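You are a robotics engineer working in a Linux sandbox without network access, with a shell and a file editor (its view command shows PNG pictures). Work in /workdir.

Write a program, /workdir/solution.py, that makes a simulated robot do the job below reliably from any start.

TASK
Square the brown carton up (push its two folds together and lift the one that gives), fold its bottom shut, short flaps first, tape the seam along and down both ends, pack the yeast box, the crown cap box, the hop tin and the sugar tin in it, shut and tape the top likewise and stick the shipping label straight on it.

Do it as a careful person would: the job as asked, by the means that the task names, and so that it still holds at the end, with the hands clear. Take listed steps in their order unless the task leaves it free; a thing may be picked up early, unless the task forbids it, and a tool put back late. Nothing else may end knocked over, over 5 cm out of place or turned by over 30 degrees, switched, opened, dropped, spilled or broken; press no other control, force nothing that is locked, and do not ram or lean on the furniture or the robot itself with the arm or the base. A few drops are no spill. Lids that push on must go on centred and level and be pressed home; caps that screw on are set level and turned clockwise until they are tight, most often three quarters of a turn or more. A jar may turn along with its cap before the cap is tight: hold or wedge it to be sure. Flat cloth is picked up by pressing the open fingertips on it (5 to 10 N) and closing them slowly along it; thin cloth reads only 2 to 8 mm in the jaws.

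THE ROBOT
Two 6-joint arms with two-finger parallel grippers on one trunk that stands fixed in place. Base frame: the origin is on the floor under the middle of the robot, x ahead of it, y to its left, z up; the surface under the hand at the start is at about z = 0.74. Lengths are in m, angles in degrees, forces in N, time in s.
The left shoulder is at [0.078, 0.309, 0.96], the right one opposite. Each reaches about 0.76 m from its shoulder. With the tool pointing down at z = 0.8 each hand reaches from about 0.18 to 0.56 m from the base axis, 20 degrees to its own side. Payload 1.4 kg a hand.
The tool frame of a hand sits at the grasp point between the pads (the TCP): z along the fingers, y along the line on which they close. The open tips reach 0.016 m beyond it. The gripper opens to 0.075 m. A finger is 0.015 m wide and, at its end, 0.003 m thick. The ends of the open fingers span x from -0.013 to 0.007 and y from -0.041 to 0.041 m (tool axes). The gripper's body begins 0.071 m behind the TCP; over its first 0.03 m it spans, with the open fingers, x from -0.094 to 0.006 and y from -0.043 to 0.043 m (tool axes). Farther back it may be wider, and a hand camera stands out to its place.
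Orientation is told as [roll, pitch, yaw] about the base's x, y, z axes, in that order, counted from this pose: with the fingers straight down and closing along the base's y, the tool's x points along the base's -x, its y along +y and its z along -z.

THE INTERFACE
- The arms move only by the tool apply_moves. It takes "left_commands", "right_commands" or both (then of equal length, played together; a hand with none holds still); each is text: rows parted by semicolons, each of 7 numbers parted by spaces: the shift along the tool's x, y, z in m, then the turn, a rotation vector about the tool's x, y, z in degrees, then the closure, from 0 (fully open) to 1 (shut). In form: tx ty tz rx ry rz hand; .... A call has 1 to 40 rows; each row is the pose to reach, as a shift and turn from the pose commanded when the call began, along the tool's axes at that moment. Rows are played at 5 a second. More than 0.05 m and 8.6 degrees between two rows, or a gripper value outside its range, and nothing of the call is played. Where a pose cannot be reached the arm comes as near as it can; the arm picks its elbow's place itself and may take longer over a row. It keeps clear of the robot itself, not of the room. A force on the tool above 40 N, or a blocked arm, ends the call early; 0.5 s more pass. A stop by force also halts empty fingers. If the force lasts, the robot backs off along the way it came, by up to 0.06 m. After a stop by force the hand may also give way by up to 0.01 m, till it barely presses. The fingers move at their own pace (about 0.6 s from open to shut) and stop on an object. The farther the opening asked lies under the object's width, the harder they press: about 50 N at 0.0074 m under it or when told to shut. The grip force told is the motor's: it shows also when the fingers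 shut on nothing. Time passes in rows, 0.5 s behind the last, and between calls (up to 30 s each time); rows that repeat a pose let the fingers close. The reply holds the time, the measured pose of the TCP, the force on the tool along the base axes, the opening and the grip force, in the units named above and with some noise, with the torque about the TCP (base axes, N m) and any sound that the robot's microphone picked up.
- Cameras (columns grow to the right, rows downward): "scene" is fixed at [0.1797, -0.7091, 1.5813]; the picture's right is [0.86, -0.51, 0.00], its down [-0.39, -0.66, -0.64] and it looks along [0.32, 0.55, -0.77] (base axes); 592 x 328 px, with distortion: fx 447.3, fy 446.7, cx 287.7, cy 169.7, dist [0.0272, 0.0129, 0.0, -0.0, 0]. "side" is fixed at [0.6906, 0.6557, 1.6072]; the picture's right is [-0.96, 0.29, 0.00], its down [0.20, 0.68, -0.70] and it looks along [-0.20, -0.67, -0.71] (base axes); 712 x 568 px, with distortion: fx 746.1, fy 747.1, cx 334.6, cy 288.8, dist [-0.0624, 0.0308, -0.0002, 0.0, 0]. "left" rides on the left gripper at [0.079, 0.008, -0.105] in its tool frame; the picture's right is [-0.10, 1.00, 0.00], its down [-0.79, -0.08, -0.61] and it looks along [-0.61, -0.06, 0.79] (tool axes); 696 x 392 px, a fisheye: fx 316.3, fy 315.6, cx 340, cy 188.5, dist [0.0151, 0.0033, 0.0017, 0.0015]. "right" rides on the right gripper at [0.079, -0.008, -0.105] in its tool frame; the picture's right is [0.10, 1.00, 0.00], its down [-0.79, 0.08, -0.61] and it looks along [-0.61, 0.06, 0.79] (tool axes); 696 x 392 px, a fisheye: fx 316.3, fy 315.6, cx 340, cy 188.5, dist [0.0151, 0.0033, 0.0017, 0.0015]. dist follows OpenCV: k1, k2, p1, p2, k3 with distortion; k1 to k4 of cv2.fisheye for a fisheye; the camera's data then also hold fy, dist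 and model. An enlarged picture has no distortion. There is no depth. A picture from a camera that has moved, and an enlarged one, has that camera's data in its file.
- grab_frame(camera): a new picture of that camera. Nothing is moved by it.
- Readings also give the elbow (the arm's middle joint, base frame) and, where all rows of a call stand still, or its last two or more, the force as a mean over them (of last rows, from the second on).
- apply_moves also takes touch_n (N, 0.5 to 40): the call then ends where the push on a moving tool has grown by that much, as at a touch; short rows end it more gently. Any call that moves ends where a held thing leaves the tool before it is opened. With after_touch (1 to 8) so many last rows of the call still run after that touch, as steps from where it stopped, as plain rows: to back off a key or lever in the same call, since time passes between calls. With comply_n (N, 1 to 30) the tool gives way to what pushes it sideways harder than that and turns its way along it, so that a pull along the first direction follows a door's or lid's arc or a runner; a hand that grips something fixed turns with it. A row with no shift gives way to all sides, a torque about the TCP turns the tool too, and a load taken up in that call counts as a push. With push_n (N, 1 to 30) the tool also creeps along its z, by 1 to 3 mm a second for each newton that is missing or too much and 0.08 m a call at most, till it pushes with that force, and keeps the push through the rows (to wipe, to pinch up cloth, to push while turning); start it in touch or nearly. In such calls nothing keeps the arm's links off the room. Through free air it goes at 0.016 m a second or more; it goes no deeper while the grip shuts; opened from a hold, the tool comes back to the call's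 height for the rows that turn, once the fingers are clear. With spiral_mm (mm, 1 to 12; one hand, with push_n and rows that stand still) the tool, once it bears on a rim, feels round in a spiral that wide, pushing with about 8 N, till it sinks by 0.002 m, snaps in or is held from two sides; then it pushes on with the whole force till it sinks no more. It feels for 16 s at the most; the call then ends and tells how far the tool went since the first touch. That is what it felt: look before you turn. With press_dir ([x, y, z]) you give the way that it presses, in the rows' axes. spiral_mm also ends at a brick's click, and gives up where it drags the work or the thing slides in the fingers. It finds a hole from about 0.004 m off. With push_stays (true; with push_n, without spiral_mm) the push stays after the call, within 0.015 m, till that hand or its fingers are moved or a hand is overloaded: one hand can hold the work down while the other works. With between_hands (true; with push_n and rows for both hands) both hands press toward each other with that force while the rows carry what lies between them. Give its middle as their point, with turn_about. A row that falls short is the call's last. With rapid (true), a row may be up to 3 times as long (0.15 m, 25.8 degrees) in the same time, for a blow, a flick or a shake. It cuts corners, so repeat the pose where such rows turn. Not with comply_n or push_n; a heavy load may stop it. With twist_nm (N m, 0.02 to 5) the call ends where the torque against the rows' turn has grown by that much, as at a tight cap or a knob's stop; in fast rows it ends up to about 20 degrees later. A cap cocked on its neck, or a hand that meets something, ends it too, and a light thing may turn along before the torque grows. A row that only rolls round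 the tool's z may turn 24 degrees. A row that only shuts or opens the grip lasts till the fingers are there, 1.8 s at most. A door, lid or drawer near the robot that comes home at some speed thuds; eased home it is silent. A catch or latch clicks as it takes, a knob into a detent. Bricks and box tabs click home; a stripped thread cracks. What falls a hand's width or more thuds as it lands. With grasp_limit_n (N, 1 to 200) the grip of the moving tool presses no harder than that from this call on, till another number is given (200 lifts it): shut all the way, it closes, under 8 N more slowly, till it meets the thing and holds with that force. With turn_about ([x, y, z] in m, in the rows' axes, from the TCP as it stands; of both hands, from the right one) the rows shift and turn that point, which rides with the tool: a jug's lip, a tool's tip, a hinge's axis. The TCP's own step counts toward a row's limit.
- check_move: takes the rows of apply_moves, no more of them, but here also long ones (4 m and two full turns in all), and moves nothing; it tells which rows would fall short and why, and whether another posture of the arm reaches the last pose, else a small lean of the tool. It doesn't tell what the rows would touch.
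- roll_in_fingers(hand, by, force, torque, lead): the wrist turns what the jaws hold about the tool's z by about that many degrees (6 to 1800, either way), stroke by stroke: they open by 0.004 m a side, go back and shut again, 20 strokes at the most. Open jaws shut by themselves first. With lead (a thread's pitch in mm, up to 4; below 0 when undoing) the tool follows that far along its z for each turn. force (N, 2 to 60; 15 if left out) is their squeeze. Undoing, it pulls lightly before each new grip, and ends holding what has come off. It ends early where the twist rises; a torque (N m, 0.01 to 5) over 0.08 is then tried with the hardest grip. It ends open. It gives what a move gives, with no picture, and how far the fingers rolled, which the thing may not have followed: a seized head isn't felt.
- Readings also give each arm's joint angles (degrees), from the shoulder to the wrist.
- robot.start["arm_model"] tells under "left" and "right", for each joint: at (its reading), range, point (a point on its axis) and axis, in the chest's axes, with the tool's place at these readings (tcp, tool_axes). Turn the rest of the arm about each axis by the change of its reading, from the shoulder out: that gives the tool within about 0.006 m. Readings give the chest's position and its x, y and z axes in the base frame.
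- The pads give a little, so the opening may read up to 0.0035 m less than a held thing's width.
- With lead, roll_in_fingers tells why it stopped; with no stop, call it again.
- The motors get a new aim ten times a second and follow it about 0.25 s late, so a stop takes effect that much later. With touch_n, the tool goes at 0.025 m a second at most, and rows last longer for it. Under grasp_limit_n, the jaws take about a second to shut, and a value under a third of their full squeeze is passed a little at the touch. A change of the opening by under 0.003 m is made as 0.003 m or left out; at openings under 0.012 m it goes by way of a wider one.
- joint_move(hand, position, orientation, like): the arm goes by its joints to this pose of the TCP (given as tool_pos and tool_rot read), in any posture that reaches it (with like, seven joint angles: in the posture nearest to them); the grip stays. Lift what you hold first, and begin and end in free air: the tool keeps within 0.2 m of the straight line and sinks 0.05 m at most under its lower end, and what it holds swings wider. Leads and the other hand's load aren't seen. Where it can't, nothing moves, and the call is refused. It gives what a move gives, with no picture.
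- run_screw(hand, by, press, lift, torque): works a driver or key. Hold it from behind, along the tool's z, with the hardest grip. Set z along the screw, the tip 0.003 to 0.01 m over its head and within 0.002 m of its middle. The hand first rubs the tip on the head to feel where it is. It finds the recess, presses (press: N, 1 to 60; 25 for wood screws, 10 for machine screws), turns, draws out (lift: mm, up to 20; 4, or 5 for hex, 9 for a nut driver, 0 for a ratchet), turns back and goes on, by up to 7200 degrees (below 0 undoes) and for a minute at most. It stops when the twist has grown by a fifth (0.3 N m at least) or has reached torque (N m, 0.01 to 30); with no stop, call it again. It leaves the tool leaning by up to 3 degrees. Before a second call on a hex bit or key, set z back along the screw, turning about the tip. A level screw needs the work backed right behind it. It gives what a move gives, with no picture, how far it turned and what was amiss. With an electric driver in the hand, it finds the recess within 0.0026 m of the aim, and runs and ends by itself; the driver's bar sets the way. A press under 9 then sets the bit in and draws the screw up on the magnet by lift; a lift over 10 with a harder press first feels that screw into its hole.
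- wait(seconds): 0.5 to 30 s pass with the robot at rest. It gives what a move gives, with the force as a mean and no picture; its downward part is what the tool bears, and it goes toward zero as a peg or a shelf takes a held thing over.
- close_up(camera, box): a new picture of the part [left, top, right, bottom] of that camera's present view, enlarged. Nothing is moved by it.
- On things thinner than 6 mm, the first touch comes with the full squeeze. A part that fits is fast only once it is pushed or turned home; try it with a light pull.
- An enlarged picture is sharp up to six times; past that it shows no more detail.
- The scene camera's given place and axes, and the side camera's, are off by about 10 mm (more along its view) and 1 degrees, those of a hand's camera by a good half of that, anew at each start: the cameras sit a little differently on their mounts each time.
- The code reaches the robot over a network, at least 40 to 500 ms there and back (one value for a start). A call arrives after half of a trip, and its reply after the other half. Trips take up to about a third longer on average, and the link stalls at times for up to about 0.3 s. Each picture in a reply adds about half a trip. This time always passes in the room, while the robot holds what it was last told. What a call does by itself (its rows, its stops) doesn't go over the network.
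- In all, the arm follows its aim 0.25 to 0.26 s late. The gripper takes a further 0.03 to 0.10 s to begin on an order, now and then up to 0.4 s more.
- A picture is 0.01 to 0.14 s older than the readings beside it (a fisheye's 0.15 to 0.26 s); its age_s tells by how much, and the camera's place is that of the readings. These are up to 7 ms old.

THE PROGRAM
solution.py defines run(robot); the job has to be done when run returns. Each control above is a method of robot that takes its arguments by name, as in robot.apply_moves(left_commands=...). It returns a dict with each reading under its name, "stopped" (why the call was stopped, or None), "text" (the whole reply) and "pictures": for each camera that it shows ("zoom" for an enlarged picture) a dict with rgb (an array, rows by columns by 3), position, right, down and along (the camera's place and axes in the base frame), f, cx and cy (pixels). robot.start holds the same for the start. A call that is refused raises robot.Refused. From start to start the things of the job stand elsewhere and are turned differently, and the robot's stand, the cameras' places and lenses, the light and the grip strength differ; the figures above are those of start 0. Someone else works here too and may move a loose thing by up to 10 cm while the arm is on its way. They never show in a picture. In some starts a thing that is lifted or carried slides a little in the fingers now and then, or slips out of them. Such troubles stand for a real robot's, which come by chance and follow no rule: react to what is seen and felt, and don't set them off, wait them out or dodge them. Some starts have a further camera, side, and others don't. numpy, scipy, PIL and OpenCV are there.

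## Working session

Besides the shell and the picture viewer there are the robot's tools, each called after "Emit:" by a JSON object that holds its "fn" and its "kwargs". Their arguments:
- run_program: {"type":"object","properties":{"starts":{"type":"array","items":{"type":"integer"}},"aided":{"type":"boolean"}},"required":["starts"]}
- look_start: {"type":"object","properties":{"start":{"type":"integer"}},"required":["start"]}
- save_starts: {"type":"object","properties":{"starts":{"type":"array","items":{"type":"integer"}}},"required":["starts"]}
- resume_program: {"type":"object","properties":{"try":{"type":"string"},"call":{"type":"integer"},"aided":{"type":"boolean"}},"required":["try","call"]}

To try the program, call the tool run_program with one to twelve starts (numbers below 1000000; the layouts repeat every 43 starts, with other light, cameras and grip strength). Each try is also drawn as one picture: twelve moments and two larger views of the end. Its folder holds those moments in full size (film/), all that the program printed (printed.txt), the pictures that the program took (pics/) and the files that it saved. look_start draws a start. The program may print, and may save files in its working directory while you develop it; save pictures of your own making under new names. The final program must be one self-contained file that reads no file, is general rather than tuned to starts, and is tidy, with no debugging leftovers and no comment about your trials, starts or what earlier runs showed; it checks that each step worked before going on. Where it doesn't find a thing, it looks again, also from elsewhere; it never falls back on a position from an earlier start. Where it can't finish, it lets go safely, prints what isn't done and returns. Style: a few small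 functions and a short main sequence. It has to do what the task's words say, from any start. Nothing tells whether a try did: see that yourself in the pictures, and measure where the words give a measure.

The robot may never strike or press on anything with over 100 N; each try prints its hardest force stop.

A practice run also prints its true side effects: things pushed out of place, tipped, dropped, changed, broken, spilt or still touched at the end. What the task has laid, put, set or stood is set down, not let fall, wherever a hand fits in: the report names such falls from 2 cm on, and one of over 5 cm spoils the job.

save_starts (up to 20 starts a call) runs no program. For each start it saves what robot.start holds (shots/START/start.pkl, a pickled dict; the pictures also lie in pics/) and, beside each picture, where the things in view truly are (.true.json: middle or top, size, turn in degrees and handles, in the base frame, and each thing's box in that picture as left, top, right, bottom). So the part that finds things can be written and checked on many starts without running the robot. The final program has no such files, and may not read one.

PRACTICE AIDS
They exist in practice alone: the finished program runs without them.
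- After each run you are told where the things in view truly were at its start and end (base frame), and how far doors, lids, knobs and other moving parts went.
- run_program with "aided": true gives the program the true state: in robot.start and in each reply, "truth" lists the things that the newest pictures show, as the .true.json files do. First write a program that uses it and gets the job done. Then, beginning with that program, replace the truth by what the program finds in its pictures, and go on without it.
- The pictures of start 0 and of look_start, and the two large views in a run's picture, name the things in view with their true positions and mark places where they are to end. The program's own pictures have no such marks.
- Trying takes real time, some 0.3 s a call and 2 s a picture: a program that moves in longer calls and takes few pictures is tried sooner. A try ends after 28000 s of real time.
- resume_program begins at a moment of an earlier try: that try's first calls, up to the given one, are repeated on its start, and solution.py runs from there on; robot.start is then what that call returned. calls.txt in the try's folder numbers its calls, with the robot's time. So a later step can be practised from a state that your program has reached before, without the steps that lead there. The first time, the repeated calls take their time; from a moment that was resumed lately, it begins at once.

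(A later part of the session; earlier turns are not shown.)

```bash
cd /workdir && cat src/d_goods.py src/e_square.py src/f_flaps.py src/y_main.py
```

```text
'## The goods'
'# Where each good goes in the carton: across the seam, and up. The tins stand on the boxes, clear of the short flaps.'
SLOTS={'yeast box':(.033,.007),'crown cap box':(-.033,.007),'hop tin':(.033,.037),'sugar tin':(-.033,.047)}
UPRIGHT_GRIP=[(0,0)]
ANY_GRIP=[(pitch,roll) for pitch in(0,-15,15,-30,30,-45) for roll in(0,-10,10,-20,20)]
def over(arm,M,z=.88):
    """The way to a pose, up over the things on the table and down again."""
    now=arm.aim;return [raised(now,max(0,z-now[2,3])),raised(M,max(0,z-M[2,3])),M]
def roominess(arm,clutter,M,lift=.07):
    """How comfortably an open hand can come down to M: over 0 if its joints and the things round it allow that."""
    ease=arm.ease(M,raised(M,lift))-1;points=move(M,HAND_POINTS)
    return ease/1000 if ease<0 else min(ease/1000,.012,distance(points,clutter)-.001,3*(points[:,2].min()-TABLE))
def grip_on(good,yaw,pitch=0,roll=0):
    """A pose of the hand in the good's frame."""
    return tip((0,0,2*good.half[2]-.021+.04*abs(sin(roll))/2),rz(yaw)@ry(pitch)@rx(roll)@DOWN,(-.003,0,.016))
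def best_grip(job,good,leans):
    """The angles of the most comfortable grip on a good; None if there is none."""
    clutter=job.clutter(good);grips=[(yaw,*lean) for yaw in range(0,360,15 if good.tin else 180) for lean in leans]
    room={grip:roominess(job.left,clutter,good.frame@grip_on(good,*grip)) for grip in grips}
    return max((grip for grip in grips if room[grip]>0),key=lambda grip:room[grip]-(abs(grip[1])+4*abs(grip[2]))/6000,default=None)
def rake(job,good):
    """Draw a good that is out of reach nearer: one fingertip lies on its top, as far in as it can, and the other hangs before it."""
    arm=job.left;clutter=job.clutter(good);height=2*good.half[2];top=move(good.frame,(0,0,height));back=shoulder(1)-top;bearing=np.arctan2(back[1],back[0])/DEG
    def way(degrees): return np.array((cos(degrees),sin(degrees),0))
    def pads():
        for off,lean,k in product(np.arange(0,.04,.003),(45,50,55,60),(1,-1)):
            gap=(height-.006)/sin(lean);M=tip(top+off*way(bearing),rz(bearing)@ry(lean)@rz(90*k)@DOWN,(-.003,k*gap/2,.016))
            if arm.ease(M,raised(M,.03))>1 and distance(move(M,[(x,-k*gap/2,.016) for x in(-.01,.005)]),good.shape(good.values))>.005: yield M,gap
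    M,gap=next(pads(),(None,0));need(gap and np.linalg.norm(back)>.5,f'there is no way to grip the {good.name}');log('rake',gap,mm(move(inv(good.frame),M[:3,3])),M[:3,2])
    pull=max((.1*way(bearing+aside) for aside in(0,-25,25,-50,50)),key=lambda d:min(.05,distance([top+t*d-(0,0,height) for t in(.5,1)],clutter)))
    job.go({arm:[(pose,1-gap/.075) for pose in over(arm,raised(M,.03))]},hold=1)
    if not job.stayed(good,'left'): return
    job.go({arm:[M,*[arm.loaded(shift(*t*pull)@M,(0,0,-3)) for t in(0,.5,1)]]},speed=.05);snap('raked',at=top+pull,rad=.12)
    job.go({arm:raised(arm.pose,.08)},hold=1);good.values[:2]+=pull[:2];job.stayed(good,'left')
def take(job,good,leans):
    """Grip a good with the left hand, drawing it nearer first if need be."""
    arm=job.left
    for _ in range(6):
        angles=best_grip(job,good,leans);log('grip',good.name,angles)
        if angles is None: rake(job,good);continue
        grip=grip_on(good,*angles);job.go({arm:[(M,0) for M in over(arm,good.frame@raised(grip,.07))]},hold=1)
        if not job.stayed(good,'left'): continue
        job.go({arm:good.frame@grip},speed=.1,hold=1)
        if abs(job.grip(arm,20)-2*good.half[1])<.006: good.grip=placed(grip[:3,3],grip_on(good,*angles[:2]));return
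        job.go({arm:[(None,0),None,raised(arm.aim,.07)]},grasp_limit_n=200)
    raise Trouble(f'the {good.name} could not be gripped')
def set_down(job,good,place):
    """Carry the good in the left hand to a place (x, y, heading) on the table."""
    arm=job.left;M=spot(*place)@good.grip
    job.go({arm:over(arm,raised(M,.02),np.clip(arm.aim[2,3],TABLE+.085,1))});job.go({arm:M},speed=.08,hold=1);need(arm.gap>.03,f'the {good.name} slipped')
    good.grip,good.values=None,place;job.go({arm:[(None,0),None,raised(M,.07)]},hold=1,grasp_limit_n=200);job.stayed(good,'left')
def in_store(job,good,place):
    """Whether a good at that place is clear of the work on the carton, and well on the table."""
    x,y,_=move(spot(*place),ring(*good.half[:2],0,1) if not good.tin else ring(.023,.023,0,1)).T
    return job.bench(0,.26)[1,3]<y.min() and y.max()<job.table.left-.012 and x.min()>job.table.near+.005
def store(job,good):
    """Set a good aside, where the left hand can later take it from straight above."""
    take(job,good,ANY_GRIP);clutter=job.clutter(good)
    def suits(place):
        roomy=in_store(job,good,place) and distance(move(spot(*place),ring(*good.half[:2],.005)),clutter)>.026
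        return roomy and min(roominess(job.left,clutter,spot(*place)@G) for G in(good.grip,grip_on(good,0)))>.004
    places=grid(np.arange(max(.28,job.table.near+.035),.6,.015),job.table.left-np.arange(.035,.3,.015),np.arange(0,360,30))
    place=next(filter(suits,sorted(places,key=lambda p:p[0]+1.5*abs(p[1]-.46))),None)
    need(place is not None,f'there is no room for the {good.name}');set_down(job,good,place)
def clear_bench(job):
    """Set aside the goods that lie in the way or far off; on a narrow table, set all of them close together."""
    job.watch(job.right);narrow=(job.table.left-job.bench(0,.26)[1,3])*(.6-job.table.near)<.06
    for good in sorted(job.goods,key=lambda good:np.linalg.norm(good.values[:2]-shoulder(1)[:2])):
        if narrow or not in_store(job,good,good.values) or best_grip(job,good,UPRIGHT_GRIP) is None: store(job,good)
'## Squaring the carton up'
def clear_of_table(poses,grip,corners,gap):
    """The hand's poses, raised till the corners of what it holds by `grip` clear the table."""
    return [raised(M,max(0,TABLE+gap-move(M@inv(grip),corners)[:,2].min())) for M in poses]
def slide_flat(job):
    """Slide the flat carton to the middle of the bench under two fingertips."""
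    carton,goal=job.carton,job.bench(.42,.025)
    def finger(arm):
        poses=[tip((x,arm.side*y,.013),rx(-arm.side*lean)@ry(-pitch)@DOWN) for y in(.155,.12) for x in(0,-.05) for lean in(10,18) for pitch in(0,15)]
        return max(poses,key=lambda P:min(12,arm.ease(carton.frame@raised(P,.04),carton.frame@P,goal@P)))
    for _ in range(3):
        job.hover(carton,lambda:{arm:[(M,1) for M in over(arm,carton.frame@raised(finger(arm),.05))] for arm in job.arms})
        if all(apart(carton.frame,goal)<(.02,5)): return
        start,fingers=carton.frame,{arm:finger(arm) for arm in job.arms}
        job.go({arm:[start@P,*[arm.loaded(between(start,goal,t)@P,(0,0,-4)) for t in(0,.5,1)]] for arm,P in fingers.items()},speed=.06,spin=20,hold=1)
        job.go({arm:raised(arm.pose,.05) for arm in job.arms});carton.values[:3]=*goal[:2,3],0;job.stayed(carton)
    raise Trouble('the carton did not slide to the middle')
def lift_fold(job):
    """Push the right fold against the left hand, lift it and pinch it; gives the hand's pose in the flat carton's frame."""
    left,right,carton=job.left,job.right,job.carton;stop=tip((-.02,.213,.002),rx(-12)@DOWN@rz(90))
    def tilted(angle): return carton.frame@shift(y=.205)@rx(-angle)@shift(y=-.205)
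    def hook(angle,depth): return tip(move(tilted(angle),(-.02,depth-.205,.001)),carton.frame@rx(-25)@rz(60)@ry(-90)@rz(-90)@DOWN,(0,-.02,.016))
    job.hover(carton,lambda:{left:(carton.frame@shift(0,.005,.05)@stop,0),right:[raised(right.aim,.02),(raised(hook(0,-.025),.06),.5)]})
    job.go({left:left.loaded(carton.frame@stop,(0,0,-1)),right:hook(0,-.018)},speed=.08)
    job.go({right:[raised(hook(0,depth),-.004) for depth in(-.012,.025)]},speed=.04,hold=1)
    job.go({right:[hook(angle,.025+.0006*angle) for angle in range(5,26,5)]},speed=.1,hold=1)
    job.go({right:(right.aim@shift(y=-.014),1)},speed=.03,hold=3,grasp_limit_n=200)
    need(right.gap>.005,'the fold was missed');return inv(tilted(25))@right.aim
def stand_up(job):
    """Stand the flat carton on its top flaps, held by its right fold."""
    left,right,carton=job.left,job.right,job.carton;grip=lift_fold(job);place=job.bench(.367,-.01,90)
    end=shift(*place[:2,3],TABLE+.1355)@ry(90)@shift(z=-.007)@grip
    job.go({left:[shift(0,.02,.08)@left.aim,mirrored(left,*WATCH)]})
    way=clear_of_table([between(right.aim,end,t) for t in np.linspace(0,1,11)],grip,ring(.1355,.205,0,1),.025)
    job.go({right:way+[raised(end,.003)]},speed=.1,spin=30,hold=1)
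    job.go({right:(None,.8)},hold=2);need(job.grip(right)>.005,'the carton slipped')
    carton.stance,carton.values=BOTTOM_UP,np.r_[place[:2,3],90,178,0,0,0,0];job.stayed(carton)
def strip(job,arm,edge,depth):
    """Feel for the long flap, which stands a little proud of the other layer, draw it aside and grip it farther down."""
    frame,k,lift=job.carton.frame,arm.side,-.004
    def at(along,out,up): return shift(*frame[:3,:3]@(k*along,k*out,up+lift))@edge
    for _ in range(14):
        job.go({arm:[(None,.7),at(0,0,0),None,(None,1)]},speed=.08,hold=2)
        if not .001<arm.gap<.006: lift+=.002 if arm.gap>.003 else -.003;continue
        job.go({arm:[at(0,.005,0),(at(0,.011,0),.825)]},speed=.03,hold=1)
        job.go({arm:[at(0,.013,max(-.02,-depth)),at(.06,.005,-depth)]},speed=.05,hold=1)
        job.go({arm:(at(.06,0,-depth),1)},hold=2)
        if .001<arm.gap<.006: return
        job.go({arm:[(None,.7),at(.06,0,.01),at(0,0,.01)]},speed=.1);lift-=.003
    raise Trouble('the layers of the carton did not part')
def part_layers(job):
    """Take one long flap of the flat, standing carton in each hand."""
    left,right,frame=job.left,job.right,job.carton.frame
    def edge(arm,along,up,lean): return frame@tip((arm.side*along,arm.side*.004,.2715+up),leaning(arm.side*lean,0,180))
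    job.go({left:[(edge(left,.145,.03,25),.3),edge(left,.065,.02,25)]});strip(job,left,edge(left,.065,0,25),.04)
    job.go({right:[(None,.5),None,edge(right,.185,-.025,45),edge(right,.065,-.006,30)]},speed=.12);strip(job,right,edge(right,.065,0,30),.017)
    job.carton.values[3]=180
def take_walls(job):
    """Take one long flap of the open carton in each hand."""
    carton=job.carton;x,y=carton.slant(carton.values[3])[:2]
    grips={arm:carton.frame@tip(arm.side*np.array((x+.04,y+.002,0))+(0,0,.24),leaning(arm.side*27,0,180)) for arm in job.arms}
    job.go({arm:[(raised(M,.05),.3),M] for arm,M in grips.items()},hold=1);job.go({arm:(None,1) for arm in job.arms},hold=2)
    need(all(.001<arm.gap<.006 for arm in job.arms),'a long flap was missed')
def pull_walls(job,shear):
    """With a long flap in each hand, shear the carton that far, let the creases set, and let go at square."""
    carton=job.carton;frame,start=carton.frame,carton.values[3];grips={arm:inv(frame)@arm.aim for arm in job.arms}
    def held(arm,angle):
        return frame@shift(y=-.0001*(start-angle))@rz(.2*max(0,90-angle))@shift(*arm.side*(carton.slant(angle)-carton.slant(start)))@grips[arm]
    job.go({arm:[held(arm,angle) for angle in np.linspace(start,shear,14)[1:]] for arm in job.arms},speed=.12);job.wait(30);job.wait(30)
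    job.go({arm:[held(arm,angle) for angle in np.linspace(shear,90,5)[1:]] for arm in job.arms},speed=.12,hold=1)
    job.go({arm:[(None,.5),None,raised(arm.aim@shift(z=-.03),.03)] for arm in job.arms})
    carton.values[:4]=*move(frame,(0,-.0001*(start-90),0))[:2],carton.values[2],90
def square_up(job):
    """Stand the carton bottom up and pull its walls past square, so far that they spring back to square."""
    carton,past=job.carton,47
    if carton.stance is FLAT: slide_flat(job);stand_up(job);part_layers(job);pull_walls(job,90-past)
    for _ in range(4):
        off=job.inspect().values[3]-90
        if abs(off)<3: return
        past=np.clip(past+.8*off if past*off>0 else 27*np.sign(off)+.6*off,-50,50)
        settle(job);take_walls(job);pull_walls(job,90-past)
    raise Trouble('the carton is not square')
'## The flaps'
def on_flap(hinge,M,angle): return tip(move(hinge,(0,.066*sin(angle),.066*cos(angle))),M,(0,0,.012))
def fold(job,hands,start,end,force,back,seconds=8,patience=4):
    """Push two opposite flaps over with shut fingertips, in step, let the creases set and draw back.

    `hands` gives each arm's hinge and the axes of its tool; the axes may depend on the angle.
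    Each time a flap stalls the push grows, as often as `patience` allows."""
    def at(arm,angle): hinge,M=hands[arm];return on_flap(hinge,M(angle) if callable(M) else M,angle)
    def push(arm,angle,newtons): return arm.loaded(at(arm,angle),newtons*hands[arm][0][:3,:3]@(0,cos(angle),-sin(angle)))
    def reached(arm): return np.arctan2(*move(inv(hands[arm][0])@arm.pose,(0,0,.012))[1:])/DEG
    job.go({arm:[(raised(at(arm,start),.05),1),at(arm,start),at(arm,max(start,-18))] for arm in hands},grasp_limit_n=200);now,stalls=dict.fromkeys(hands,-99),0
    while True:
        was,now=now,{arm:reached(arm) for arm in hands};behind=[arm for arm in hands if now[arm]<end-6]
        stalls+=any(now[arm]<was[arm]+3 for arm in behind);log('   fold',[round(reached(a)) for a in hands],stalls)
        if not behind or stalls>patience: break
        angle=np.mean([now[arm] for arm in behind])
        job.go({arm:push(arm,min(angle+22,end),force*np.clip((angle+26)/35,.2,1)+1.5*stalls) for arm in behind},speed=.07,hold=1)
    folded=min(now.values())>end-12
    if folded: job.wait(seconds);log('   folded',[round(reached(a)) for a in hands]);snap('fold')
    job.go({arm:[at(arm,angle) for angle in np.linspace(reached(arm),back,4)]+[raised(at(arm,back),.05)] for arm in hands},speed=.15)
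    need(folded,'a flap would not fold')
def splay_long_flaps(job):
    """Bend the long flaps a little outward, so that the short ones pass between them."""
    carton=settle(job)
    hands={arm:(carton.hinge(1-arm.side)@rz(180),carton.frame@leaning(36*arm.side,0,90+90*arm.side)) for arm in job.arms}
    fold(job,hands,-20,35,4.5,-15,.5);carton.values[[4,6]]=-16
def fold_short_flaps(job):
    """Bend both short flaps well into the carton, so that they stay about level. A carton without a bottom would shear under a hard push."""
    carton=job.inspect();loose=carton.stance is BOTTOM_UP
    if loose and abs(carton.values[3]-90)>7: square_up(job);splay_long_flaps(job)
    def steep(k): return lambda angle:carton.frame@leaning(k*np.interp(angle,(100,150),(32,22)),0,90+90*k)
    settle(job);fold(job,{arm:(carton.hinge(2-arm.side),steep(arm.side)) for arm in job.arms},-34,152,4.5,45,patience=0 if loose else 3)
    carton.values[[5,7]]=95;need(abs(job.inspect().values[3]-90)<12,'the carton has gone out of square')
def turn_carton(job,goal,slack=(.015,5)):
    """Bring the open carton to a place, pinched by a long flap."""
    for _ in range(4):
        carton=job.inspect();start=carton.frame;lift=.002 if carton.stance is UPRIGHT else .02
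        if all(apart(start,goal)<slack): return
        way=[raised(between(start,goal,t),lift) for t in np.linspace(0,1,5)]
        flaps=[inv(start)@carton.hinge(i)@rx(-carton.values[4+i]) for i in(0,2)]
        grips=[(arm,flap@tip((.02*np.sign(lean),0,.064),leaning(lean,0,yaw))) for arm in job.arms for flap in flaps for yaw in(0,180) for lean in range(-40,41,10)]
        arm,grip=max(grips,key=lambda g:g[0].ease(*[raised(F@g[1],z) for F in way[::2] for z in(0,.025)]));log('turn',arm.name,mm(grip[:3,3]),grip[:3,2])
        job.go({arm:[(raised(start@grip,.045),.15),start@grip]},hold=1)
        if job.grip(arm)<.001: carton.values[4:]=carton.folds;raise Trouble('a long flap was missed')
        job.go({arm:[F@grip for F in way]+[goal@grip]},speed=.1,spin=30,hold=1)
        job.go({arm:[(None,.4),None,raised(goal@grip,.045)]});carton.values[:3]=*goal[:2,3],heading(goal)%360
    raise Trouble('the carton did not come to its place')
def settle(job):
    """Measure the open carton; if it has been pushed well away from the middle of the bench, bring it back."""
    turn_carton(job,job.bench(.39,.04,90) if job.carton.stance is UPRIGHT else job.bench(.37,0,90),(.05,12));return job.carton
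def fold_long_flaps(job):
    """Turn the seam toward the robot and crease the long flaps; they stay about half open."""
    turn_carton(job,spot(min(.43,job.table.far-.188),.03,165));carton=job.carton
    hands={job.left:(carton.hinge(0),carton.frame@leaning(20,-32,180)),job.right:(carton.hinge(2),carton.frame@leaning(15,35,180))}
    fold(job,hands,min(*carton.values[[4,6]],0)-28,86,7,20);carton.values[[4,6]]=53
    need(min(job.inspect().folds[::2])>35,'the long flaps did not stay folded')

'## Turning the carton over'
def lay_on_end(job):
    """Squeeze the long walls between the fingertips, which hold only if they stand nearly square, and lay the carton on its end."""
    carton=job.carton;start,end=carton.frame@shift(z=.138),spot(np.clip(job.table.far-.1,.435,.46),0)@shift(z=.124)@ry(90)
    way=clear_of_table([between(start,end,t) for t in np.linspace(0,1,10)],np.eye(4),[(x,0,z) for x in(-.124,.124) for z in(-.138,.051)],.012)
    def grip(arm,lean,pitch,roll):
        k=arm.side;return tip((0,k*.089,0),ry(-pitch)@axes((0,-k*sin(lean),cos(lean)),(-k,0,0),(0,-k*cos(lean),-sin(lean)))@rz(roll))
    angles=[(lean,pitch,roll) for lean in(10,13,16) for pitch in range(30,91,10) for roll in(0,180)]
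    best={arm:max(angles,key=lambda a:min(6,arm.ease(*[P@grip(arm,*a) for P in way],wrist=2))-a[0]/3-a[2]/900) for arm in job.arms};grips={arm:grip(arm,*best[arm]) for arm in job.arms};log('flip',*best.values())
    def squeeze(poses,gap=0,force=0):
        return {arm:[(arm.loaded(P@shift(y=arm.side*gap)@G,P[:3,:3]@(0,-arm.side*force,0)),.15 if arm is job.left else 1) for P in poses] for arm,G in grips.items()}
    job.go(squeeze([raised(start,.06)],.08));job.go(squeeze([start],.02));job.go(squeeze([start]),speed=.06);job.go(squeeze([start],0,8),speed=.06,hold=1)
    job.go(squeeze(way+[end],0,8),speed=.1,spin=25,hold=1);snap('flip');job.go(squeeze([end]),speed=.06);job.go(squeeze([end],.025),speed=.1)
    job.go({arm:shift(-.03,.03*arm.side,.12)@arm.aim for arm in job.arms});carton.stance,carton.values[:3]=ON_END,(*end[:2,3],0)
def set_upright(job):
    """Pinch a long flap and swing the carton from its end on to its taped bottom."""
    arm,carton=job.left,job.carton;goal=job.bench(.39,.04,90);start=carton.frame@ON_END
    grip=shift(0,-.087,LONG_HINGE)@rx(-carton.values[4])@tip((.03,0,.056),ry(22)@DOWN)
    job.go({job.right:mirrored(job.right,.3,.33,.97,0,-25,0),arm:(start@shift(.025,0,.045)@grip,.3)},hold=1);job.go({arm:start@grip},speed=.1,hold=1)
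    need(job.grip(arm)>.001,'a long flap was missed');corners=ring(.124,.089,-.053,1)+ring(.124,.089,.136,1)
    way=clear_of_table([between(start@grip,goal@UPRIGHT@grip,t) for t in np.linspace(0,1,13)],grip,corners,.02)
    job.go({arm:way},speed=.12,spin=30,hold=1);job.go({arm:goal@UPRIGHT@grip},speed=.05,hold=1)
    job.go({arm:[(None,.4),None,goal@UPRIGHT@shift(.02,0,.06)@grip]});carton.stance,carton.values[:3]=UPRIGHT,(*goal[:2,3],90)
def turn_over(job):
    carton=job.carton;carton.turning=True
    if carton.stance is BOTTOM_UP: carton.stance,carton.other_flaps,carton.values[2:]=TOP_DOWN,90,(carton.values[2]-180,180-carton.values[3],0,0,0,0)
    if job.inspect().stance is TOP_DOWN: lay_on_end(job)
    if job.inspect().stance is ON_END: set_upright(job)
    need(job.inspect().stance is UPRIGHT,'the carton is not upright');carton.turning=False;turn_carton(job,job.bench(.39,.04,90))
'## The job'
STEPS=(('looking round',survey),('making room',clear_bench),('squaring the carton up',square_up),
    ('opening the long bottom flaps out',splay_long_flaps),('folding the short bottom flaps',fold_short_flaps),('folding the long bottom flaps',fold_long_flaps),('taping the bottom',tape_seam),
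    ('turning the carton over',turn_over),('opening the long top flaps out',splay_long_flaps),('packing',pack),
    ('folding the short top flaps',fold_short_flaps),('folding the long top flaps',fold_long_flaps),('taping the top',tape_seam),
    ('putting the tape gun back',return_gun),('sticking the label on',stick_label))
def rise(job,arm,z):
    """Lift a hand to that height at least, and put its aim right, which a stop leaves uncertain."""
    job.go({arm:raised(arm.aim,max(.02,z-arm.aim[2,3]))},speed=.12);job.jump(arm,arm.aim)
def put_back(job):
    """Set the gun or a good that is still in a hand down where it was taken."""
    gun=job.gun
    if gun.grip is not None and job.right.gap>.012:
        rise(job,job.right,job.right.aim[2,3]+.09);job.go({job.right:shift(y=max(-.15,-.3-job.right.aim[1,3]))@job.right.aim});lay_gun(job,gun.frame)
    for good in job.goods:
        if good.grip is not None and job.left.gap>.03: rise(job,job.left,1.);set_down(job,good,good.values)
def let_go(job):
    """Set down whatever the hands hold, open them and stand them aside."""
    job.wait(.5);put_back(job)
    for good in job.goods: good.released|=good.grip is not None
    for thing in job.loose: thing.grip=None
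    job.go({arm:[arm.pose,(None,0),None] for arm in job.arms},speed=.1,hold=1,grasp_limit_n=200)
    job.go({arm:raised(arm.aim@shift(z=-.03),.02) for arm in job.arms},speed=.08)
    job.go({arm:raised(arm.aim,max(.02,1.07-arm.aim[2,3])) for arm in job.arms},speed=.12)
    for arm in job.arms: job.jump(arm,mirrored(arm,*WATCH))
def attempt(job,step,tries=5):
    """Do a step; after trouble, let go, look round and begin it again. Tells whether it got done."""
    for again in range(min(tries,TRIES)):
        try:
            if again: let_go(job)
            if again and step is not survey: find_all(job,look_round(job,OVERLOOK))
            step(job);return True
        except Exception as trouble: log('TROUBLE',trouble if isinstance(trouble,Trouble) else traceback.format_exc());snap('trouble')
    return False
def give_up(job,todo):
    attempt(job,let_go,2);attempt(job,return_gun,2);attempt(job,let_go,1);print('Not done:',', '.join(todo))
```

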